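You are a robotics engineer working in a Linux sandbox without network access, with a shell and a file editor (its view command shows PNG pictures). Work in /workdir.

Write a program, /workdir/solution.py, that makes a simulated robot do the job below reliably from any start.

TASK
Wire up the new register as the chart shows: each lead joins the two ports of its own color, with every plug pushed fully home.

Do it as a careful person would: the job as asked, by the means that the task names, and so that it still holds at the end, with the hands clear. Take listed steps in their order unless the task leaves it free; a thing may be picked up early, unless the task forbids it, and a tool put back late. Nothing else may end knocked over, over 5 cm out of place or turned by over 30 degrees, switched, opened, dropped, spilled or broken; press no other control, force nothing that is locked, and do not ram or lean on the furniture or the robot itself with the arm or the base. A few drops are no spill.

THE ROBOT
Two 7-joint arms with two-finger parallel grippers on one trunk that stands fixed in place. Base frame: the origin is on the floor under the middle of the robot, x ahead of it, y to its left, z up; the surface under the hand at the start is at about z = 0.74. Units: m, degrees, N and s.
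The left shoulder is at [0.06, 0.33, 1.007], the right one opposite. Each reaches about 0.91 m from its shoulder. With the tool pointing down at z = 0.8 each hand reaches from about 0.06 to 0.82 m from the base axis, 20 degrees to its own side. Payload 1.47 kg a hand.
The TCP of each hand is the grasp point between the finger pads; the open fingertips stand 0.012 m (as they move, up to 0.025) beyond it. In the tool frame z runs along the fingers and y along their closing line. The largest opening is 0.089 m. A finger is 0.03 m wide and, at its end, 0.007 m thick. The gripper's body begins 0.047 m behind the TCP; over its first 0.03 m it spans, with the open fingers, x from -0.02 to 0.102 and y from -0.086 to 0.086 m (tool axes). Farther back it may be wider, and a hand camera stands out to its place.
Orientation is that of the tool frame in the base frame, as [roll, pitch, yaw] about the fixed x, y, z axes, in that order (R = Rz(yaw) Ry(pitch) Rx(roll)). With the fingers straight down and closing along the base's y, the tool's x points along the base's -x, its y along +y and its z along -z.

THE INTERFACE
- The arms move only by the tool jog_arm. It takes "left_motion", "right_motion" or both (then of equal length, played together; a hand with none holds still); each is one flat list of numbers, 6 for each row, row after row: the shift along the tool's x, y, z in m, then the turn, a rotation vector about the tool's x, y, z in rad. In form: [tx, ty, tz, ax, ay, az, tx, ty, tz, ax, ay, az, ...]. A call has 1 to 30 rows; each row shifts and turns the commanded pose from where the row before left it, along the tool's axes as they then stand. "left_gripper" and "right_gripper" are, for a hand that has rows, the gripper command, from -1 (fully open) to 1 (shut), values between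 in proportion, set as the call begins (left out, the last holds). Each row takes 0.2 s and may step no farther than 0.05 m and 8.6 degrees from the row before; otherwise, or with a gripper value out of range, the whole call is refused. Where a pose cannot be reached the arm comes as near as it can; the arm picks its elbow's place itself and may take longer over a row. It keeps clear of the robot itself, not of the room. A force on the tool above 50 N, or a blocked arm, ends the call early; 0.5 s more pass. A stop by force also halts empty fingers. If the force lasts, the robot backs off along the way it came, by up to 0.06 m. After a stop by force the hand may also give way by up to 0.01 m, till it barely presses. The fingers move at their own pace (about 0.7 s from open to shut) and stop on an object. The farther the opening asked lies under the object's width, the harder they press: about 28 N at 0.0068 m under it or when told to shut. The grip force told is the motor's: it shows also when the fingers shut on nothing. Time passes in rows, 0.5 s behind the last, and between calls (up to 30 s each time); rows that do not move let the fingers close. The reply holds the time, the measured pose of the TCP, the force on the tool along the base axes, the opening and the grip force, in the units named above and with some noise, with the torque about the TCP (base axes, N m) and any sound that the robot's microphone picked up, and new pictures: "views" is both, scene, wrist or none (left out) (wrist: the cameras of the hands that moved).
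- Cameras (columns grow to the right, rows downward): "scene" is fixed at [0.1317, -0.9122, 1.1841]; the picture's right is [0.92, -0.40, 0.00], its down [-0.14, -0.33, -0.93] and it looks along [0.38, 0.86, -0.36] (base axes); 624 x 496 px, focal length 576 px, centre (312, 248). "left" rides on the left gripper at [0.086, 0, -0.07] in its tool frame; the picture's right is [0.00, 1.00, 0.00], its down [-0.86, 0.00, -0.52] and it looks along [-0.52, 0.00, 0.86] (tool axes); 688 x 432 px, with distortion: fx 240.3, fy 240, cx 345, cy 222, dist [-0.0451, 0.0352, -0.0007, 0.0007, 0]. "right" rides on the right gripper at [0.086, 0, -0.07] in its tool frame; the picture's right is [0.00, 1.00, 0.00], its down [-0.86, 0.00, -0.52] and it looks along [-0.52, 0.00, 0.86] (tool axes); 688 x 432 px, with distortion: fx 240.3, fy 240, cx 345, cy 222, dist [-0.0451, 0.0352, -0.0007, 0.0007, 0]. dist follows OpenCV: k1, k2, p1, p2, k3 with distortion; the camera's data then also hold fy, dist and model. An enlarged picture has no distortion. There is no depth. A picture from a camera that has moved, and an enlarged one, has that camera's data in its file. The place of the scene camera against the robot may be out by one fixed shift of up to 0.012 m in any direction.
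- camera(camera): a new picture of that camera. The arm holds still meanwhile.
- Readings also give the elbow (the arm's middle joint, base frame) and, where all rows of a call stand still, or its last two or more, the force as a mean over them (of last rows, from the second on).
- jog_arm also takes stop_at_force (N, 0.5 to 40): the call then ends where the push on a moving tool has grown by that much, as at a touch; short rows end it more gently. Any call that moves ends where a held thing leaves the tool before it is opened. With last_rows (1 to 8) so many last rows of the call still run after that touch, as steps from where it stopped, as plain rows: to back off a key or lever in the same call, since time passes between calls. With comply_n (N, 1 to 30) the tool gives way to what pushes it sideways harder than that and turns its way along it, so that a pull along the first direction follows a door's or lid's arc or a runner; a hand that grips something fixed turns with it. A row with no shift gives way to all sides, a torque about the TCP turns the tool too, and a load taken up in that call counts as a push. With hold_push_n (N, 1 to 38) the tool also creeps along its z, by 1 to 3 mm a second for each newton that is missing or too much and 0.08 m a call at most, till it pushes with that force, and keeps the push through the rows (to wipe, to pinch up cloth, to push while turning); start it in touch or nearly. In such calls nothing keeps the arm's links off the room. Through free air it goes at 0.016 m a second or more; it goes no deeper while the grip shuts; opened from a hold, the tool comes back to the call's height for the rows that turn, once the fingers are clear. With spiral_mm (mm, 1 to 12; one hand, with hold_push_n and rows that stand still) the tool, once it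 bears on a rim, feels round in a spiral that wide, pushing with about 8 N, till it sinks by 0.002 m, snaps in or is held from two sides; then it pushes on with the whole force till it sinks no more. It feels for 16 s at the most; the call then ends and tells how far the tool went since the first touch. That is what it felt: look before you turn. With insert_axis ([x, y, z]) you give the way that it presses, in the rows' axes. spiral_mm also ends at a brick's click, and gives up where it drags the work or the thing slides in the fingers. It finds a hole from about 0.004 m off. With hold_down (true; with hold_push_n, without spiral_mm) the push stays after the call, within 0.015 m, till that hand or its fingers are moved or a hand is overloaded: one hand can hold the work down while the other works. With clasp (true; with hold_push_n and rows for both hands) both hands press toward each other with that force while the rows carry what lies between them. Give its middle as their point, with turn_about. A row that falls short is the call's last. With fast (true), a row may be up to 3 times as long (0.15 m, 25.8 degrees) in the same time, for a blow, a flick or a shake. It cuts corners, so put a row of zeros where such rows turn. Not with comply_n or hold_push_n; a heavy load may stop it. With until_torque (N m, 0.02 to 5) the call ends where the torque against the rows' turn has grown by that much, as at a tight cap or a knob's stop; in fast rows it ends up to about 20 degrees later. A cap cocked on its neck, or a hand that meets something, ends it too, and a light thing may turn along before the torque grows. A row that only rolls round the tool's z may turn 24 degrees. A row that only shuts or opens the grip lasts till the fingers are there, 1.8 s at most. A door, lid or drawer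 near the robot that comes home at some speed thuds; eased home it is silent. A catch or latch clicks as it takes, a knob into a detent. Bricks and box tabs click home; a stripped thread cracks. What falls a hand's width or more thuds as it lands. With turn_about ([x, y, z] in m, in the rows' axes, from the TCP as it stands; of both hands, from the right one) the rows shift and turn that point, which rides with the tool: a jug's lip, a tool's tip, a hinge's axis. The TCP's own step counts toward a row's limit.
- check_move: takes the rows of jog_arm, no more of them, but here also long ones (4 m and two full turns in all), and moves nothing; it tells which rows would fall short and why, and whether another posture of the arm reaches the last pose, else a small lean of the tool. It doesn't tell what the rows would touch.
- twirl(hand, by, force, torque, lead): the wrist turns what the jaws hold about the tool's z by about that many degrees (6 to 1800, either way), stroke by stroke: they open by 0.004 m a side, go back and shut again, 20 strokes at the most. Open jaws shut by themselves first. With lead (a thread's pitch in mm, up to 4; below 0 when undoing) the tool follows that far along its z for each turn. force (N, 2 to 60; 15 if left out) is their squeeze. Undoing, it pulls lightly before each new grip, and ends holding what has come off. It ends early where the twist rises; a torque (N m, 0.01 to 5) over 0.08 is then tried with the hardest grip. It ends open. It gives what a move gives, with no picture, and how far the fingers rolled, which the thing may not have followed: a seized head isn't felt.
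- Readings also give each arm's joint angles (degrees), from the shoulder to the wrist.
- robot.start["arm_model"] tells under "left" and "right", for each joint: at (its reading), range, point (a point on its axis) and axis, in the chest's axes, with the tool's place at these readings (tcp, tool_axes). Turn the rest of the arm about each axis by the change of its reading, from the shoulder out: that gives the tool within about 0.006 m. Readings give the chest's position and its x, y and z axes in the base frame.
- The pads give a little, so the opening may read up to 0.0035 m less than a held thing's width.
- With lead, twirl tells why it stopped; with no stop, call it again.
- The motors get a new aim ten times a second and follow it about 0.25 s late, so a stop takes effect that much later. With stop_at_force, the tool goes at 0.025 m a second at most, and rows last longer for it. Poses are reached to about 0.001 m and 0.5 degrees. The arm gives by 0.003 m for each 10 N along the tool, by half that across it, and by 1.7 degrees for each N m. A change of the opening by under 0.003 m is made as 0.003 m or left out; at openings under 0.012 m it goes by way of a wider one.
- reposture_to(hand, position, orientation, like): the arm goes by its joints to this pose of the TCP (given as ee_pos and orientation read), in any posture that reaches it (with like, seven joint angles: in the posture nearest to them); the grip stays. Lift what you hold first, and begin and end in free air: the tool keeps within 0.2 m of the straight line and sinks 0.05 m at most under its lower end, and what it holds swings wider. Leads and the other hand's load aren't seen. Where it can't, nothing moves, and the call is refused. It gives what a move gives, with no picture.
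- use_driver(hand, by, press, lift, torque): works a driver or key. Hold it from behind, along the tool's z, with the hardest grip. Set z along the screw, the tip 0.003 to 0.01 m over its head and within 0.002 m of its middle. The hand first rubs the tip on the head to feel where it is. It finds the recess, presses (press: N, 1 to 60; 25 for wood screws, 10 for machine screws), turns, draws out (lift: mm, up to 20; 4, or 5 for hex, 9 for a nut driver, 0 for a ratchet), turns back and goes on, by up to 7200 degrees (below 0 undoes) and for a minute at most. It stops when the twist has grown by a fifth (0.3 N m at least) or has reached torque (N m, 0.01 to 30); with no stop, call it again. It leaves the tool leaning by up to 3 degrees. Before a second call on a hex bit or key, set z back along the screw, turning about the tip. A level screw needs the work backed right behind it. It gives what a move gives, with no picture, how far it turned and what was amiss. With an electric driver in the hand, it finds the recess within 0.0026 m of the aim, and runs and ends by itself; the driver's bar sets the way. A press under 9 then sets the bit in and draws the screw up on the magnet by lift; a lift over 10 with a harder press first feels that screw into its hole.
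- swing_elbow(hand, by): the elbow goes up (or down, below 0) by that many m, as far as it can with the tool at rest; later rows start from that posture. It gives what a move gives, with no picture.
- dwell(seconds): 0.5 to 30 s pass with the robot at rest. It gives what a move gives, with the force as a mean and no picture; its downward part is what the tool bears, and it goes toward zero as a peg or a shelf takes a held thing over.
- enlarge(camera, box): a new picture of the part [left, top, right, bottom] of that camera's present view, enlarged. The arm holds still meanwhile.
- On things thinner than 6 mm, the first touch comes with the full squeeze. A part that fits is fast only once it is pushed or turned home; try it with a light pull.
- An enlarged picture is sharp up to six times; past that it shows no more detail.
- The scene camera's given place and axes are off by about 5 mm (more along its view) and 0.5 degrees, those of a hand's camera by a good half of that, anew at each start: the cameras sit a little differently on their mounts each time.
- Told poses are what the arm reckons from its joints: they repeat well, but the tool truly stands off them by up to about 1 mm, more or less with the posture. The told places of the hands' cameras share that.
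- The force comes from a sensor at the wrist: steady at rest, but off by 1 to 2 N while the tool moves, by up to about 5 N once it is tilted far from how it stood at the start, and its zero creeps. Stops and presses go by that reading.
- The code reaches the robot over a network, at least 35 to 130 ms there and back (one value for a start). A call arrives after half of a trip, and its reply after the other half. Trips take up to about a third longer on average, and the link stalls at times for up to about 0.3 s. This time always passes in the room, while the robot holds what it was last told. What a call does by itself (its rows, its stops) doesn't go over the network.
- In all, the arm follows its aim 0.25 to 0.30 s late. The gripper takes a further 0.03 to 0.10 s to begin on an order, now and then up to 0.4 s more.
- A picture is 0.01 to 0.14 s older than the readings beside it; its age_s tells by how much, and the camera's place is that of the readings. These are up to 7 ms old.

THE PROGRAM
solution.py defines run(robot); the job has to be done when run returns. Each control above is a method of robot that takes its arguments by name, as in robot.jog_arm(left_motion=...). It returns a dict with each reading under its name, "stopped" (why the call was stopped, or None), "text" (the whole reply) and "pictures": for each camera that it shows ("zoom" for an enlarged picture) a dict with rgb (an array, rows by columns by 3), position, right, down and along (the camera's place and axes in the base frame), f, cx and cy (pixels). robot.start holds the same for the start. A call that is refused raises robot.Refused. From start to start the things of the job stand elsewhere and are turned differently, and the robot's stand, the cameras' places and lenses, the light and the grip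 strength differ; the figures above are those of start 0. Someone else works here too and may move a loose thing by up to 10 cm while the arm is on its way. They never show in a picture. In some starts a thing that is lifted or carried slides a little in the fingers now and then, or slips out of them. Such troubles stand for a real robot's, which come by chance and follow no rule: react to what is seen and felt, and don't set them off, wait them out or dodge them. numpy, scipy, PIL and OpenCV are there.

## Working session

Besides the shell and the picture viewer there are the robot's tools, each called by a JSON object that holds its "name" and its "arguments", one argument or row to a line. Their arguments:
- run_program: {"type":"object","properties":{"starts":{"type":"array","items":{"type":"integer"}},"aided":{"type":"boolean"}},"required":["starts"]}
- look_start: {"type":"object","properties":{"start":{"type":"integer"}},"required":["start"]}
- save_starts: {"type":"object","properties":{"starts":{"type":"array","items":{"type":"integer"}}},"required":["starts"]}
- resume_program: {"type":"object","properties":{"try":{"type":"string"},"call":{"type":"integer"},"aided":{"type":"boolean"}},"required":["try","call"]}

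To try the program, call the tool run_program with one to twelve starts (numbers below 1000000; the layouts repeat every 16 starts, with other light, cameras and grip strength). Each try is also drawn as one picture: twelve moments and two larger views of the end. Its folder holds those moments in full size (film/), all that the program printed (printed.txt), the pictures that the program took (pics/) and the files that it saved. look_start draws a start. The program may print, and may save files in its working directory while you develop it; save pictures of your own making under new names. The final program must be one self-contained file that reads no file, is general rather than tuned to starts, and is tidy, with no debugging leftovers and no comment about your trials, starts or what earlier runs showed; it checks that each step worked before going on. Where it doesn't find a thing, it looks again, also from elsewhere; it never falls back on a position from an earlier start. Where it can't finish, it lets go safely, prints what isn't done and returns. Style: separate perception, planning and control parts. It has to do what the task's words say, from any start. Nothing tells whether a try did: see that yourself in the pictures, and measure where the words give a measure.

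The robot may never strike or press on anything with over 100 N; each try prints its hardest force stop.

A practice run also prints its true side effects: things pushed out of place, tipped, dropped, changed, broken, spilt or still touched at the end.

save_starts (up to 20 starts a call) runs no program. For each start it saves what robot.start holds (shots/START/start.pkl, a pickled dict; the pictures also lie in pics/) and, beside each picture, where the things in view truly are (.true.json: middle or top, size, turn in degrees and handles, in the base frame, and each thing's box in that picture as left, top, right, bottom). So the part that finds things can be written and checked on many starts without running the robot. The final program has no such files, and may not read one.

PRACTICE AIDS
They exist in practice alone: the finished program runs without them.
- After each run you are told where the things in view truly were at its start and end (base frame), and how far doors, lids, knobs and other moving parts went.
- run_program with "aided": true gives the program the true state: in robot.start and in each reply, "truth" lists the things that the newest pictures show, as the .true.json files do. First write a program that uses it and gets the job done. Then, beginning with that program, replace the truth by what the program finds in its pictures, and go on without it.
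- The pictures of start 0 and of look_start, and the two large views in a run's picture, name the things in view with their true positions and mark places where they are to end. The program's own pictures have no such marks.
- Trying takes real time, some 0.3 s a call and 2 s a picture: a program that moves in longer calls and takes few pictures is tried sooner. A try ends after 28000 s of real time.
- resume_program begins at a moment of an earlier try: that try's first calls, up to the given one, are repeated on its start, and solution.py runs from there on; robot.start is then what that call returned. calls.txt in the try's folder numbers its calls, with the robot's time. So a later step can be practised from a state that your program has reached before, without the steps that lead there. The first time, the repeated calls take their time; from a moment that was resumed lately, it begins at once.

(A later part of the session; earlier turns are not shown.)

```bash
cd /workdir && cat -n src/40_plan.py | sed -n 1,360p
```

```text
     1	
     2	
     3	# ----------------------------------------------------------------------------
     4	# Planning: poses and paths of the hand
     5	# ----------------------------------------------------------------------------
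     6	
     7	DOWN = np.diag([-1.0, 1.0, -1.0])   # fingers down, the camera behind them
     8	HOVER = 0.065                       # the height of the last look and of carrying
     9	LANE = 0.10                         # this far from the devices the hand can turn freely
    10	HIGH_CARRY = 0.22                   # a lead's second plug goes this high, so that its loop sweeps nothing
    11	FIRST_TOW = np.array([-0.20, -0.03, 0.28])  # the far end of a tow: before, beyond and above the port
    12	SECOND_TOW = np.array([-0.32, 0.03, 0.28])
    13	STAND_OFF = 0.038                   # how far before its seat a plug is lined up
    14	DRAW = 0.05                         # how far a plug is pulled out by its cable before it is lifted
    15	GRIP_SETBACK = 0.005                # the fingers' middle behind that of the body
    16	SPARE_OPENING = 0.010
    17	
    18	
    19	def camera_pose(place, heading, tilt):
    20	    """The tool's pose that puts its camera at this place. A tilt above zero lets it look farther ahead."""
    21	    R = turn("z", heading) @ turn("y", -tilt) @ DOWN
    22	    return Pose(np.asarray(place) - R @ CAMERA_PLACE, R)
    23	
    24	
    25	def overview_pose(row, side, shift=(0.0, 0.0)):
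    26	    """The pose from which a hand sees its half of the table, with its wrist in the middle of its range."""
    27	    place = row.apply([shift[0] - 0.135, OUTWARD[side] * (0.27 + shift[1]), 0.36])
    28	    return camera_pose(place, row.yaw + 180, -16)
    29	
    30	
    31	def parking_pose(side):
    32	    return Pose(SHOULDERS[side] + (0.26, 0.17 * OUTWARD[side], 0), turn("z", 180) @ DOWN)
    33	
    34	
    35	def hand_points(opening):
    36	    """The hand's outermost points, in the tool's frame; the first four are the fingers' ends."""
    37	    finger, knuckle = opening / 2 + FINGER_THICKNESS, 0.054 + 0.36 * opening
    38	    corners = [(0.015, finger, FINGER_END), (-0.015, finger, FINGER_END), (0.02, knuckle, -0.045),
    39	               (-0.02, knuckle, -0.045), (-0.02, knuckle, -0.075), (0.02, knuckle, -0.075), (-0.038, 0.04, -0.077),
    40	               (-0.053, 0.03, -0.083), (-0.053, 0.03, -0.12), (0.11, 0.03, -0.06), (0.11, 0.03, -0.11)]
    41	    return np.array([(x, sign * y, z) for x, y, z in corners for sign in (1, -1)])
    42	
    43	
    44	def is_clear(row, tool, opening):
    45	    """Whether the hand keeps off the devices and their feet."""
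    46	    depth, _, height = row.local(tool.apply(hand_points(opening))).T
    47	    in_device = [(depth > back - 0.005) & (height < top + 0.003) for back, top in DEVICE_STEPS]
    48	    return not np.any(in_device) and np.all(depth[:4] < -0.014)
    49	
    50	
    51	def is_over_table(row, place):
    52	    x, y, _ = row.local(place)
    53	    return x > -TABLE_DEPTH - 0.005 and abs(y) < TABLE_HALF_LENGTH - 0.01
    54	
    55	
    56	def resting_on_table(tool, opening, rise):
    57	    """This pose, raised or lowered till the hand's lowest point is so far over the table."""
    58	    return tool.moved((TABLE_Z + rise - tool.apply(hand_points(opening))[:, 2].min()) * Z)
    59	
    60	
    61	def protrusion(held):
    62	    """How far the body of a plug, given in the tool's frame, stands out before the fingers' ends."""
    63	    return HALF_BODY - held.local(hand_points(0)[:4])[:, 0].max()
    64	
    65	
    66	def backed_off(tool, distance):
    67	    return tool.moved(-distance * tool.R[:, 2])
    68	
    69	
    70	def in_lane(row, tool, distance=LANE):
    71	    """This pose, drawn back from the devices to at least that distance."""
    72	    return tool.moved(-max(row.local(tool.p)[0] + distance, 0) * row.R[:, 0])
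    73	
    74	
    75	def swing(start, end, degrees, pivot=None):
    76	    """Poses from start to end that turn the way round that is nearest to so many degrees.
    77	
    78	    They lie on a straight line or, with a pivot that they pass on the inside of the turn, on an arc about it.
    79	    """
    80	    degrees += wrap(end.yaw - start.yaw - degrees)
    81	    shares = np.linspace(0, 1, 6)[1:]
    82	    places = start.p + shares[:, None] * (end.p - start.p)
    83	    if pivot is not None:
    84	        first, last = (complex(*(pose.p - pivot)[:2]) for pose in (start, end))
    85	        arc = np.angle(last / first)
    86	        if arc * degrees > 0:
    87	            spokes = (abs(first) + shares * (abs(last) - abs(first))) * np.exp(1j * (np.angle(first) + shares * arc))
    88	            places[:, :2] = pivot[:2] + np.c_[spokes.real, spokes.imag]
    89	    return [Pose(place, end.turned((share - 1) * degrees).R) for place, share in zip(places, shares)]
    90	
    91	
    92	@dataclass
    93	class Grip:
    94	    """Where and how the hand takes a plug or, if `piece` holds some of its points, a cable."""
    95	    spot: Pose                  # its x runs along the plug or the cable, toward the tip
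    96	    width: float
    97	    piece: np.ndarray = None
    98	    way: float = 0.0            # along the cable, from the plug's collar
    99	    tilt: float = 0.0           # the hand leans back by this much
   100	    skew: float = 0.0           # and is turned against the plug by this much
   101	    is_reversed: bool = False   # the camera is on the tip's side
   102	    rise: float = 0.0005        # of the fingers' ends over the table
   103	    spare: float = SPARE_OPENING
   104	    entry: float = 0.0          # the fingers come down so far ahead, and push crossing cables off as they slide in
   105	    backing_cost: float = 0.2   # of an entry from behind, which leaves the lead on top of those cables
   106	    cost: float = 0.0
   107	
   108	    @property
   109	    def is_on_cable(self):
   110	        return self.piece is not None
   111	
   112	    @property
   113	    def opening(self):
   114	        return self.width + self.spare + 1.6 * FINGER_HALF_WIDTH * np.tan(np.radians(abs(self.skew)))
   115	
   116	    @property
   117	    def tool(self):
   118	        R = self.spot.R @ turn("z", self.skew + 180 * self.is_reversed) @ turn("y", -self.tilt) @ DOWN
   119	        return resting_on_table(Pose(self.spot.p - (FINGER_END - 0.004) * R[:, 2], R), self.opening, self.rise)
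   120	
   121	    @property
   122	    def slide(self):
   123	        return self.entry * self.spot.R[:, 0]
   124	
   125	    def is_near(self, other):
   126	        return self.is_on_cable == other.is_on_cable and np.linalg.norm(self.spot.p - other.spot.p) < 0.012
   127	
   128	
   129	@dataclass
   130	class PlugMove:
   131	    """A plug's way from `start` to a better place on the table. The other jobs are variations of it."""
   132	    plug: Plug
   133	    grip: Grip
   134	    start: Pose
   135	    target: Pose
   136	    carrying_turn: float
   137	    side: str = None
   138	    reaching_turn: float = 0.0  # of the hand, from the overview to the grip
   139	    cost: float = 0.0
   140	    pivot: np.ndarray = None    # the lead's bend, which stays put if the plug goes round it
   141	    rise: float = 0.0           # of the way, over the usual height of carrying
   142	
   143	    @property
   144	    def gripped(self):
   145	        """The plug's pose once the fingers are shut and have turned it their way."""
   146	        return self.start.turned(self.grip.skew, self.grip.spot.p)
   147	
   148	    @property
   149	    def held(self):
   150	        """What is carried, in the tool's frame."""
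   151	        return self.grip.tool.inverse() @ self.gripped
   152	
   153	    def approach_path(self, row, start):
   154	        """From high over the table to the hover over the grip."""
   155	        hover = self.grip.tool.moved(HOVER * Z)
   156	        return swing(start, in_lane(row, hover.moved(0.04 * Z), 0.14), self.reaching_turn) + [hover]
   157	
   158	    def lifting_path(self, start):
   159	        """From the grip to the height of carrying. A plug that is covered is first drawn free."""
   160	        if self.grip.entry:
   161	            drawn = start.moved(0.012 * Z + self.grip.slide + 0.025 * unit(self.grip.slide))
   162	            return [start.moved(0.003 * Z), drawn, drawn.at_height(start.p[2] + HOVER)]
   163	        if not self.grip.is_on_cable:
   164	            return [start.moved(HOVER * Z)]
   165	        drawn = start.moved(0.01 * Z - DRAW * self.grip.spot.R[:, 0])
   166	        return [start.moved(0.008 * Z), drawn, drawn.moved(0.02 * Z)]
   167	
   168	    def carrying_path(self, row, lifted, end):
   169	        """Over the other leads and down."""
   170	        above = end.at_height(max(lifted.p[2], end.p[2]))
   171	        first, last = in_lane(row, lifted), in_lane(row, above)
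   172	        across = [first, *(in_lane(row, pose) for pose in swing(first, last, self.carrying_turn, self.pivot))]
   173	        return [*(pose.moved(self.rise * Z) for pose in across), last, above, end]
   174	
   175	    def end_pose(self, held):
   176	        return resting_on_table(self.target @ held.inverse(), self.grip.opening, max(self.grip.rise, 0) / 4 + 0.002)
   177	
   178	    def farthest_pose(self, end):
   179	        return end
   180	
   181	    def key_poses(self):
   182	        """The poses that ask most of the arm, each with the turn that is made from the grip on."""
   183	        return [(self.grip.tool, 0), (self.end_pose(self.held), self.carrying_turn)]
   184	
   185	    def paths(self, row, starts):
   186	        """The whole way of each hand, with some turn to spare at the grip and at the target."""
   187	        tool, end, idle = self.grip.tool, self.end_pose(self.held), other_side(self.side)
   188	        lifting, spare = self.lifting_path(tool), 4 * np.sign(self.reaching_turn + np.array([0, self.carrying_turn]))
   189	        path = [*self.approach_path(row, starts[self.side]), tool.turned(spare[0]), *lifting,
   190	                *self.carrying_path(row, lifting[-1], end), self.farthest_pose(end).turned(spare[1])]
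   191	        return {self.side: path, idle: [parking_pose(idle)]}
   192	
   193	
   194	@dataclass
   195	class Insertion(PlugMove):
   196	    """A plug's way into its port."""
   197	    port: Port = None
   198	
   199	    def end_pose(self, held):
   200	        return self.target.ahead(-STAND_OFF) @ held.inverse()
   201	
   202	    def farthest_pose(self, end):
   203	        return end.moved((STAND_OFF + 0.015) * self.target.R[:, 0])
   204	
   205	
   206	@dataclass
   207	class Tow(Insertion):
   208	    """The way of a stray lead's first plug: up and past its port, to draw the lead out from under the others."""
   209	
   210	    reach: np.ndarray = None
   211	
   212	    def far_end(self, end):
   213	        """The pose at which the hand turns back, and its turn against the pose at the port."""
   214	        onward = -np.sign(self.port.pose.local(self.start.p)[1])
   215	        return Pose(self.port.pose.apply(self.reach * (1, onward, 1)), end.turned(60 * onward).R), 60 * onward
   216	
   217	    def carrying_path(self, row, lifted, end):
   218	        far, turned = self.far_end(end)
   219	        first, above = in_lane(row, lifted), end.at_height(lifted.p[2])
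   220	        out, back = swing(first, far, self.carrying_turn + turned), swing(far, in_lane(row, above), -turned)
   221	        return [first, *out, *back, above, end]
   222	
   223	    def key_poses(self):
   224	        far, turned = self.far_end(self.end_pose(self.held))
   225	        return [(far, self.carrying_turn + turned), *super().key_poses()]
   226	
   227	
   228	@dataclass
   229	class Handover(PlugMove):
   230	    """The way of a plug that lies on its side to where the other hand takes it by its flanks, for the `onward` job.
   231	
   232	    The hands meet at a right angle, each leaning to its own side.
   233	    """
   234	    onward: Insertion = None
   235	
   236	    def end_pose(self, held):
   237	        return self.target @ held.inverse()
   238	
   239	    def taking_path(self, start, plug):
   240	        """The other hand's way to the plug that is held out at this pose."""
   241	        tool = plug.rolled(90 * OUTWARD[self.side]) @ self.onward.held.inverse()
   242	        beside = Pose(tool.p - 0.11 * OUTWARD[self.side] * Y, self.onward.grip.tool.R)
   243	        return [*swing(start, beside, self.onward.reaching_turn), backed_off(tool, 0.05), tool]
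   244	
   245	    def paths(self, row, starts):
   246	        giving, end, parking = super().paths(row, starts)[self.side], self.end_pose(self.held), parking_pose(self.onward.side)
   247	        *approach, tool = self.taking_path(parking, end @ self.held)
   248	        onward = self.onward.end_pose(self.onward.held)
   249	        return {self.side: [*giving, end, backed_off(end, 0.1), Pose(parking_pose(self.side).p, self.grip.tool.R)],
   250	                self.onward.side: [*[parking] * (len(giving) - len(approach)), *approach, *[tool] * 3,
   251	                                   tool.moved(HOVER * Z), onward.moved(2 * HOVER * Z), self.onward.farthest_pose(onward)]}
   252	
   253	
   254	@dataclass
   255	class Haul(PlugMove):
   256	    """The way of a cable whose plug hangs over the table's edge: up and in, far enough to bring the plug onto the table."""
   257	
   258	    def lifting_path(self, start):
   259	        return [start.moved(0.008 * Z), start.moved(0.04 * Z)]
   260	
   261	    def carrying_path(self, row, lifted, end):
   262	        return [end.moved(HIGH_CARRY * Z), end]
   263	
   264	
   265	def stretch(side, tool):
   266	    """How near a pose is to the end of the arm's reach; from 1 on it is beyond it."""
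   267	    return max(0, (np.linalg.norm(tool.p - 0.25 * tool.R[:, 2] - SHOULDERS[side]) - 0.60) / 0.15)
   268	
   269	
   270	def strain(side, tool, turned):
   271	    """The same, for the arm's reach and the wrist's range, if the hand has turned so far from the overview."""
   272	    wrist = abs(azimuth(tool.p - 0.25 * tool.R[:, 2] - SHOULDERS[side]) - 12 * OUTWARD[side] - turned)
   273	    return max(stretch(side, tool), (wrist - 165) / 75)
   274	
   275	
   276	def with_hands(row, job):
   277	    """A job as either hand could do it, the easiest way first, but for what is plainly out of reach."""
   278	    poses, jobs = job.key_poses(), []
   279	    nearest = wrap(job.grip.tool.yaw - row.yaw)
   280	    for side, reaching in itertools.product(SIDES, (nearest, nearest - np.copysign(360, nearest))):
   281	        effort = max(strain(side, pose, reaching + turned) for pose, turned in poses)
   282	        if effort < 1:
   283	            cost = effort + 10 * max(effort - 0.7, 0) + abs(reaching) / 1000
   284	            jobs.append(replace(job, side=side, reaching_turn=reaching, cost=cost))
   285	    if jobs and is_clear(row, poses[-1][0], job.grip.opening):
   286	        yield from sorted(jobs, key=lambda job: job.cost)
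   287	
   288	
   289	# ----------------------------------------------------------------------------
   290	# Planning: grips
   291	# ----------------------------------------------------------------------------
   292	
   293	SKEW = 16
   294	ENTRIES = (0, *np.arange(0.02, 0.085, 0.01), *-np.arange(0.02, 0.065, 0.01))
   295	BLOCKED = 7.0           # a grip that costs this much for what lies in its way is not tried
   296	
   297	
   298	def finger_area(grip, z, first=0.0, last=0.0, margin=0.0):
   299	    """Points at this height that the open fingers cover on their way between two places ahead of the grip."""
   300	    reach = FINGER_HALF_WIDTH + margin
   301	    along = np.arange(min(first, last) - reach, max(first, last) + reach + 0.004, 0.002)
   302	    beside = np.arange(grip.width / 2 + 0.002, grip.opening / 2 + FINGER_THICKNESS + margin, 0.0015)
   303	    return grip.spot.at_height(TABLE_Z).apply(grid(along, np.r_[beside, -beside], z))
   304	
   305	
   306	def obstruction(plug, grip):
   307	    """The cost of what lies where the fingers come down, across what they are to grip, and between the two."""
   308	    table, landing = plug.table, grip.spot.at_height(TABLE_Z).moved(grip.slide)
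   309	    foreign, clutter = (table.others[plug.colour], table.clutter) if grip.is_on_cable else surroundings(plug)
   310	
   311	    def plugs_in(area):
   312	        return np.mean(np.minimum(table.at(clutter, area), table.at(table.bodies, area)) > 0.5)
   313	
   314	    along, span = np.arange(-FINGER_HALF_WIDTH, FINGER_HALF_WIDTH + 0.004, 0.002), grip.opening / 2 + FINGER_THICKNESS
   315	    between = grid(along, np.linspace(-0.4, 0.4, 5) * grip.width, CABLE if grip.is_on_cable else plug.section[1])
   316	    cost = 6 * table.share(clutter, finger_area(grip, CABLE / 2, grip.entry, grip.entry))
   317	    cost += min(80 * plugs_in(finger_area(grip, 2 * CABLE, grip.entry, grip.entry, 0.002)), 3)
   318	    cost += min(30 * plugs_in(finger_area(grip, 2 * CABLE, grip.entry, grip.entry, 0.010)), 0.8)
   319	    cost += 25 * table.share(foreign, landing.apply(between))
   320	    cost += 25 * table.overhung(landing.apply(grid(along, np.linspace(-span, span, 21))), plug.colour)
   321	    if not grip.entry:
   322	        return cost + 1.5 * (not grip.is_on_cable and may_scoop(plug))
   323	    cost += 6 * table.share(clutter, finger_area(grip, 3 * CABLE, grip.entry, grip.entry))
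   324	    cost += 40 * plugs_in(finger_area(grip, 2 * CABLE, grip.entry))
   325	    cost += BLOCKED * table.is_at_seated_plug(finger_area(grip, 0, grip.entry))
   326	    return cost + 0.3 + 7 * abs(grip.entry) + grip.backing_cost * (grip.entry < 0) + 0.3 * is_hemmed_in(plug, grip)
   327	
   328	
   329	def may_scoop(plug):
   330	    """Whether another lead may pass over a plug's front end, and be lifted with it."""
   331	    nose = np.arange(HALF_BODY - 0.006, HALF_BODY + SHAPES[plug.colour].tip + 0.003, 0.002)
   332	    above = np.array([grid(nose, np.linspace(-0.014, 0.014, 5), z) for z in np.linspace(0.008, PORT_Z - TABLE_Z, 5)])
   333	    return plug.table.share(surroundings(plug)[0], plug.pose.at_height(TABLE_Z).apply(above)) > 0.025
   334	
   335	
   336	def is_hemmed_in(plug, grip):
   337	    """Whether a cable shows where the fingers end up."""
   338	    return plug.table.share(surroundings(plug)[1], finger_area(grip, CABLE / 2)) > 0.04
   339	
   340	
   341	def best_entry(row, plug, grip):
   342	    """The grip with its easiest entry, and the cost of what lies in the way of that."""
   343	    entries = [replace(grip, entry=entry) for entry in ((0,) if grip.is_on_cable else ENTRIES)]
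   344	    costs = [obstruction(plug, entry) if has_room(row, entry) else BLOCKED for entry in entries]
   345	    return entries[np.argmin(costs)], min(costs)
   346	
   347	
   348	def has_room(row, grip):
   349	    shifts = [slide + rise * Z for slide in (0, grip.slide) for rise in (0, 0.03, HOVER)]
   350	    return all(is_clear(row, grip.tool.moved(shift), grip.opening) for shift in shifts)
   351	
   352	
   353	def skewed_grips(row, plug, grips):
   354	    """The grips; those for which the devices leave the hand no room are turned more squarely to them."""
   355	    heading = wrap(2 * (plug.pose.yaw - row.yaw)) / 2
   356	    return [grip if grip.is_on_cable or has_room(row.ahead(-0.003), grip)
   357	            else replace(grip, skew=-np.clip(heading, -SKEW, SKEW), cost=grip.cost + 0.4) for grip in grips]
   358	
   359	
   360	def body_grip(plug, **style):
```

```bash
cd /workdir && cat -n src/40_plan.py | sed -n 361,700p
```

```text
   361	    return Grip(plug.pose.ahead(-GRIP_SETBACK), SHAPES[plug.colour].width, **style)
   362	
   363	
   364	def cable_grips(cable, index, cost):
   365	    """The two grips at a point of a cable, wide enough for its bend there."""
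   366	    bend = (sag(cable, index, 2) + sag(cable, index, 3)) / 2
   367	    grip = Grip(cable_pose(cable, index).moved(bend / 2), CABLE + 0.003 + np.linalg.norm(bend),
   368	                cable[max(index - 6, 0):index + 7], index * CABLE_STEP, rise=-0.0015, cost=cost)
   369	    return [grip, replace(grip, is_reversed=True)]
   370	
   371	
   372	def inserting_grips(plug, **style):
   373	    if plug.is_hidden or plug.on_side:
   374	        return []
   375	    cost = 2.5 * rests_on_cable(plug)
   376	    return [body_grip(plug, tilt=5, cost=cost, **style), body_grip(plug, tilt=13, cost=cost + 0.4, **style)]
   377	
   378	
   379	def passing_grips(plug):
   380	    """Grips on the front end of a plug that lies on its side."""
   381	    if plug.is_hidden or not plug.on_side:
   382	        return []
   383	    grip = Grip(plug.pose.ahead(0.021), plug.section[0], spare=1.5 * SPARE_OPENING)
   384	    return [replace(grip, is_reversed=True), replace(grip, cost=0.2)]
   385	
   386	
   387	def moving_grips(plug):
   388	    """Grips on the body and on the cable."""
   389	    grips = []
   390	    if not plug.is_hidden:
   391	        grip = body_grip(plug, cost=1.5 * rests_on_cable(plug))
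   392	        grips += [grip, replace(grip, is_reversed=True, cost=grip.cost + 0.2)]
   393	    for index in (4, 6, 8, 11, 14, 18, 22, 27, 32, 38):
   394	        if index + 3 < len(plug.cable):
   395	            grips += cable_grips(plug.cable, index, 0.2 + 0.04 * index)
   396	    return grips
   397	
   398	
   399	def usable(row, plug, grips):
   400	    """Those of the grips that the hand has room for, with the cost of what lies in their way."""
   401	    for grip in skewed_grips(row, plug, grips):
   402	        grip, cost = best_entry(row, plug, grip)
   403	        if cost < BLOCKED and is_over_table(row, grip.spot.p):
   404	            yield replace(grip, cost=grip.cost + cost)
   405	
   406	
   407	# ----------------------------------------------------------------------------
   408	# Planning: places
   409	# ----------------------------------------------------------------------------
   410	
   411	def mate_of(thing, things):
   412	    return next((other for other in things if other.colour == thing.colour and other is not thing), None)
   413	
   414	
   415	def of_colour(things, colour):
   416	    return [thing for thing in things if thing.colour == colour]
   417	
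   418	
   419	def port_side(port, ports):
   420	    """1 for the left one of a colour's two ports, -1 for the right one."""
   421	    return 1 if port.pose.p[1] > mate_of(port, ports).pose.p[1] else -1
   422	
   423	
   424	def end_side(plug, plugs):
   425	    """1 if the plug is the left end of its lead's loop, looking the way that it points, else -1."""
   426	    def leftness(end, other):
   427	        headings = np.unwrap(azimuth(np.diff(end.cable, axis=0)), period=360)
   428	        bend = np.clip((headings[-1] - headings[0]) / 150, -1, 1) if len(headings) else 0
   429	        return bend - (np.clip(end.pose.local(other.pose.p)[1] / 0.03, -1, 1) if other else 0)
   430	
   431	    mate = mate_of(plug, plugs)
   432	    return 1 if leftness(plug, mate) > (leftness(mate, plug) if mate else 0) else -1
   433	
   434	
   435	def outwardness(row, port):
   436	    return abs(row.local(port.pose.p)[1])
   437	
   438	
   439	def lies_astray(row, plug, ports):
   440	    """Whether a lead lies on the other half of the table than its ports."""
   441	    home = np.mean([row.local(port.pose.p)[1] for port in of_colour(ports, plug.colour)])
   442	    return np.sign(home) * row.local(bend_of(plug))[1] < -0.1
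   443	
   444	
   445	def overhang(row, place):
   446	    """How far a place lies beyond the table's edge, or nearly so."""
   447	    return max(0, -row.local(place)[0] - TABLE_DEPTH + 0.03)
   448	
   449	
   450	def loop_depth(anchor, place):
   451	    """How far from the devices a lead can reach that has one plug in this port and the other one at this place."""
   452	    x, y, _ = anchor.pose.local(place)
   453	    return (np.sqrt(max((LEAD_LENGTH + 2 * HALF_BODY) ** 2 - y ** 2, 0)) - x) / 2
   454	
   455	
   456	def turn_into(port, ports, pose):
   457	    """The turn that lines a plug up with its port and leaves the lead in a plain loop."""
   458	    bias = 45 * port_side(port, ports)
   459	    return -(wrap(pose.yaw - port.pose.yaw - bias) + bias)
   460	
   461	
   462	def insertion(plug, grip, port, ports, kind=Insertion):
   463	    """A lead's first plug goes low round the bend, and its second one as high as the cable lets it."""
   464	    job = kind(plug, grip, plug.pose, port.seat, turn_into(port, ports, plug.pose), port=port)
   465	    anchor = mate_of(port, ports)
   466	    if not anchor.filled:
   467	        return replace(job, pivot=bend_of(plug) if len(plug.cable) > 30 else None)
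   468	    span = max(np.linalg.norm(place - anchor.pose.p) for place in (plug.pose.p, port.pose.ahead(-LANE).p))
   469	    height = np.sqrt(max((0.8 * LEAD_LENGTH) ** 2 - span ** 2, 0))
   470	    return replace(job, rise=np.clip(height, HOVER, HIGH_CARRY) - HOVER)
   471	
   472	
   473	def handovers(row, plug, grip, port, ports):
   474	    """The ways to pass a plug on, near the inner one of its lead's ports. The other hand takes its rear half."""
   475	    inner = min(of_colour(ports, port.colour), key=lambda own: outwardness(row, own))
   476	    for depth, across in ((0.11, 0), (0.13, 0.06), (0.13, -0.06)):
   477	        meeting = inner.pose @ Pose(np.array([-depth, across, HOVER]))
   478	        flat = Plug(plug.colour, meeting.at_height(TABLE_Z + SHAPES[plug.colour].height / 2))
   479	        rear_grip = Grip(flat.pose.ahead(-0.013), flat.section[0], tilt=13, rise=-0.004, spare=grip.spare)
   480	        for onward in with_hands(row, Insertion(flat, rear_grip, flat.pose, port.seat, 0, port=port)):
   481	            side, turned = other_side(onward.side), turn_into(port, ports, plug.pose)
   482	            giving = Handover(plug, grip, plug.pose, meeting.rolled(-45 * OUTWARD[side]), turned, onward=onward)
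   483	            yield from (replace(job, cost=(job.cost + onward.cost) / 2 + abs(across))
   484	                        for job in with_hands(row, giving) if job.side == side)
   485	
   486	
   487	def cable_course(plug, port, ports):
   488	    """Points along the line on which a lead will roughly lie once this plug is in its port."""
   489	    anchor = mate_of(port, ports)
   490	    corners = [port.pose.p, port.pose.ahead(-0.07).p, bend_of(plug)]
   491	    if anchor.filled:
   492	        half_span = np.linalg.norm(port.pose.p - anchor.pose.p) / 2
   493	        reach = 0.04 + np.sqrt(max((LEAD_LENGTH / 2 - 0.015) ** 2 - half_span ** 2, 0))
   494	        corners[2:] = [port.pose.toward(anchor.pose, 0.5).ahead(-reach).p, anchor.pose.ahead(-0.07).p]
   495	    return np.vstack([np.linspace(start, end, 20) for start, end in zip(corners, corners[1:])])
   496	
   497	
   498	def crowding(place, course):
   499	    """From 1 for a plug right under a cable's course to 0 for one well off it."""
   500	    return np.exp(-(np.linalg.norm((course - place)[:, :2], axis=1).min() / 0.035) ** 2)
   501	
   502	
   503	def has_slack(job, anchor):
   504	    """Whether a lead, which may have a plug in this port, is long enough for a move."""
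   505	    if not anchor.filled or not job.grip.is_on_cable:
   506	        return True
   507	    collar, grip = anchor.seat.ahead(-HALF_BODY - COLLAR).p, job.grip
   508	    length = LEAD_LENGTH - 0.05 - grip.way
   509	    ends = grip.spot.ahead(-DRAW), job.target @ job.start.inverse() @ grip.spot
   510	    return all(np.linalg.norm(end.p - collar) < max(length, np.linalg.norm(grip.spot.p - collar)) for end in ends)
   511	
   512	
   513	def clutter_at(tables, colour, pose):
   514	    """How much of the room for a plug at this pose, and for the fingers round it, other leads take up."""
   515	    table = nearest_table(tables, pose.p)
   516	    around = grid(np.arange(-0.04, 0.036, 0.004), np.arange(-0.028, 0.0281, 0.004), CABLE)
   517	    return table.at(table.others[colour], Pose(pose.at_height(TABLE_Z).p, turn("z", pose.yaw)).apply(around)).mean()
   518	
   519	
   520	def shift_to_free_place(row, tables, colour, pose):
   521	    """The level shift that takes a held plug to a near place where it can be laid down."""
   522	    _, y, z = row.local(pose.p)
   523	    places = row.apply(grid(np.arange(-0.22, -0.089, 0.02), y + np.arange(-0.08, 0.081, 0.02), z)).reshape(-1, 3)
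   524	    return min(places - pose.p, key=lambda shift: 12 * clutter_at(tables, colour, pose.moved(shift)) + 4 * np.linalg.norm(shift))
   525	
   526	
   527	def nearby_places(row, plug, port, ports, step):
   528	    """Places about a step from a plug that keep its lead on the table: (cost, pose, the turn to get there)."""
   529	    anchor, bend, whole_turn = mate_of(port, ports), bend_of(plug), turn_into(port, ports, plug.pose)
   530	    _, across, height = row.local(plug.pose.p)
   531	    for x, y in itertools.product(np.arange(-0.24, -0.089, 0.025), across + np.arange(-0.21, 0.211, 0.03)):
   532	        spot = row.apply([x, y, height])
   533	        distance = np.linalg.norm(spot - plug.pose.p)
   534	        if anchor.filled and np.linalg.norm(spot - anchor.pose.p) > 0.8 * LEAD_LENGTH:
   535	            continue
   536	        for turned in np.array([0, 0.4, 0.7, 1]) * whole_turn:
   537	            pose = Pose(spot, plug.pose.turned(turned).R)
   538	            if anchor.filled:
   539	                excess = loop_depth(anchor, spot) - 0.23
   540	            else:
   541	                excess = overhang(row, pose.apply(plug.pose.local(bend))) - overhang(row, bend)
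   542	            if distance > 0.03 or abs(turned) > 30:
   543	                cost = 5 * abs(distance - step) + abs(turned) / 300 + 5 * max(0, x + 0.125) + 15 * max(0, excess)
   544	                yield cost, pose, turned
   545	
   546	
   547	def resting_places(row, plug, port, ports, tables, places):
   548	    """The freest of these places from which a hand could plug the plug in: (that job, the turn to get there)."""
   549	    places = [(cost + 12 * clutter_at(tables, plug.colour, pose), pose, turned) for cost, pose, turned in places
   550	              if abs(row.local(pose.p)[1]) < TABLE_HALF_LENGTH - 0.07]
   551	    ranked = []
   552	    for cost, pose, turned in sorted(places, key=lambda place: place[0]):
   553	        moved = replace(plug, pose=pose, cable=plug.cable[:0])
   554	        grip = body_grip(moved, tilt=5)
   555	        jobs = with_hands(row, insertion(moved, grip, port, ports)) if has_room(row.ahead(-0.015), grip) else []
   556	        for job in itertools.islice(jobs, 1):
   557	            ranked.append((cost + job.cost, job, turned))
   558	        if len(ranked) == 60:
   559	            break
   560	    return [(job, turned) for _, job, turned in sorted(ranked, key=lambda entry: entry[0])]
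   561	
   562	
   563	# ----------------------------------------------------------------------------
   564	# Planning: what to do next
   565	# ----------------------------------------------------------------------------
   566	
   567	class Planner:
   568	    """Chooses jobs, and remembers what went wrong. `is_possible` tells whether an arm can follow a job's path.
   569	
   570	    Jobs are offered as options (cost, jobs), to which each job adds its own cost. The cheapest possible one is done.
   571	    """
   572	
   573	    MOVING_COST = 1.3
   574	
   575	    def __init__(self, row, ports, is_possible):
   576	        self.row, self.ports, self.is_possible = row, ports, is_possible
   577	        self.failed = []
   578	        self.on_their_sides = {}  # by colour, the place of a plug that was felt to lie on its side
   579	        self.strays = {}  # for each stray lead's colour, how far to the side of the robot it first lay
   580	        self.detours, self.setbacks_in_a_row = Counter(), Counter()
   581	
   582	    def note(self, job, setback):
   583	        colour = job.plug.colour
   584	        self.setbacks_in_a_row[colour] = self.setbacks_in_a_row[colour] + 1 if setback else 0
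   585	        job = replace(job, plug=replace(job.plug, table=None))
   586	        if setback:
   587	            self.failed.append(job)
   588	        if isinstance(setback, LiesOtherwise):
   589	            self.on_their_sides[colour] = None if job.plug.on_side else job.plug.pose.p
   590	        elif setback or not isinstance(job, (Insertion, Handover)):
   591	            self.detours[colour] += 1
   592	
   593	    def is_begun(self, colour):
   594	        return any(port.filled for port in of_colour(self.ports, colour))
   595	
   596	    def is_on_side(self, plug):
   597	        """Whether a plug was felt to lie on its side, and has stayed put or still looks so."""
   598	        place = self.on_their_sides.get(plug.colour)
   599	        return place is not None and bool(plug.on_side or np.linalg.norm(place - plug.pose.p) < 0.02)
   600	
   601	    def needs_towing(self, colour):
   602	        return colour in self.strays and not self.is_begun(colour)
   603	
   604	    def port_for(self, plug):
   605	        """The outer one of a lead's ports comes first, so that the middle of the table stays open."""
   606	        free = [port for port in of_colour(self.ports, plug.colour) if not port.filled]
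   607	        return max(free, key=lambda port: outwardness(self.row, port))
   608	
   609	    def grips(self, plug, grips):
   610	        """The usable grips. Each costs more for every time that it has failed."""
   611	        return [replace(grip, cost=grip.cost + 1.2 * sum(old.grip.is_near(grip) for old in self.failed))
   612	                for grip in usable(self.row, plug, grips)]
   613	
   614	    def inserting_options(self, plug, port):
   615	        reach = SECOND_TOW if any(map(self.is_begun, self.strays)) else FIRST_TOW
   616	        kind = functools.partial(Tow, reach=reach) if self.needs_towing(plug.colour) else Insertion
   617	        for grip in self.grips(plug, inserting_grips(plug, backing_cost=0.2 if kind is Insertion else 0.8)):
   618	            for job in with_hands(self.row, insertion(plug, grip, port, self.ports, kind)):
   619	                failures = sum(getattr(old, "port", None) is port and old.side == job.side for old in self.failed)
   620	                yield grip.cost + 0.2 * failures, [job]
   621	
   622	    def passing_options(self, plug, port):
   623	        return [(grip.cost, handovers(self.row, plug, grip, port, self.ports)) for grip in self.grips(plug, passing_grips(plug))]
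   624	
   625	    def moving_options(self, plug, port, tables):
   626	        """Moves to a place nearby, the farther the more has been tried."""
   627	        @functools.cache
   628	        def places():
   629	            nearby = nearby_places(self.row, plug, port, self.ports, 0.03 * min(self.detours[plug.colour], 4))
   630	            ranked = resting_places(self.row, plug, port, self.ports, tables, nearby)[:12]
   631	            return list(itertools.islice((place for place in ranked if self.is_possible(place[0])), 3))
   632	
   633	        def jobs(grip):
   634	            for number, (following, turned) in enumerate(places()):
   635	                for job in with_hands(self.row, PlugMove(plug, grip, plug.pose, following.start, turned)):
   636	                    if has_slack(job, mate_of(port, self.ports)):
   637	                        yield replace(job, cost=0.3 * job.cost + 0.2 * number)
   638	
   639	        return [(self.MOVING_COST + grip.cost, jobs(grip)) for grip in self.grips(plug, moving_grips(plug))]
   640	
   641	    def hauling_options(self, plug, port):
   642	        for grip in self.grips(plug, moving_grips(plug)):
   643	            _, y, height = self.row.local(grip.spot.p)
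   644	            toward = self.row.local(mate_of(port, self.ports).pose.p)[1] - y
   645	            for share in (0.5, 0.2, 0.8):
   646	                target = Pose(self.row.apply([-0.13, y + share * toward, height]), grip.spot.R)
   647	                yield grip.cost, with_hands(self.row, Haul(plug, grip, grip.spot, target, 0))
   648	
   649	    def order_cost(self, plug, port, plugs):
   650	        """What speaks against taking this plug next.
   651	
   652	        A lead with one plug in cannot slide off the table, so first plugs go first. Stray leads come next, the one
   653	        farther from the robot first, while the way along the devices is still open. The second plugs follow, from the
   654	        back to the front.
   655	        """
   656	        cost = 0.4 * self.detours[plug.colour] + self.setbacks_in_a_row[plug.colour]
   657	        if not self.is_begun(plug.colour):
   658	            cost += 1.5 * (end_side(plug, plugs) != port_side(port, self.ports))
   659	        if plug.colour in self.strays:
   660	            return cost + (14 - 4 * (self.strays[plug.colour] == max(self.strays.values())) if self.needs_towing(plug.colour) else 6)
   661	        course, depth = cable_course(plug, port, self.ports), -self.row.local(plug.pose.p)[0]
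   662	        cost += 2 * sum(crowding(other.pose.p, course) for other in plugs
   663	                        if other.colour != plug.colour and other.colour not in self.strays)
   664	        cost += min(100 * covered_length(plug), 1)
   665	        return cost + (20 + 8 * depth if self.is_begun(plug.colour) else -3 * depth)
   666	
   667	    def options(self, plug, plugs, tables):
   668	        plug.on_side = self.is_on_side(plug)
   669	        port = self.port_for(plug)
   670	        if plug.is_hidden and not is_over_table(self.row, plug.pose.ahead(0.03).p):
   671	            options = self.hauling_options(plug, port)
   672	        else:
   673	            options = [*self.moving_options(plug, port, tables), *self.inserting_options(plug, port),
   674	                       *self.passing_options(plug, port)]
   675	        order_cost = self.order_cost(plug, port, plugs)
   676	        return [(order_cost + cost, jobs) for cost, jobs in options]
   677	
   678	    def cheapest(self, options):
   679	        """The cheapest job that is possible. Of those that are much alike, only a few are tried."""
   680	        numbers, tried = itertools.count(), Counter()
   681	        heap = sorted((cost, next(numbers), jobs) for cost, jobs in options)
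   682	        while heap:
   683	            cost, _, entry = heapq.heappop(heap)
   684	            if not isinstance(entry, PlugMove):
   685	                for job in entry:
   686	                    heapq.heappush(heap, (cost + job.cost, next(numbers), job))
   687	                continue
   688	            kind = entry.plug.colour, entry.side, entry.reaching_turn > 0, *np.round(entry.target.p / 0.05)
   689	            tried[kind] += 1
   690	            if tried[kind] <= 2 and self.is_possible(entry):
   691	                return entry
   692	        return None
   693	
   694	    def choose(self, plugs, tables):
   695	        """The next job, or None."""
   696	        for plug in plugs:
   697	            if not self.is_begun(plug.colour) and lies_astray(self.row, plug, self.ports):
   698	                self.strays.setdefault(plug.colour, abs(plug.pose.p[1]))
   699	        return self.cheapest(option for plug in plugs for option in self.options(plug, plugs, tables))
```

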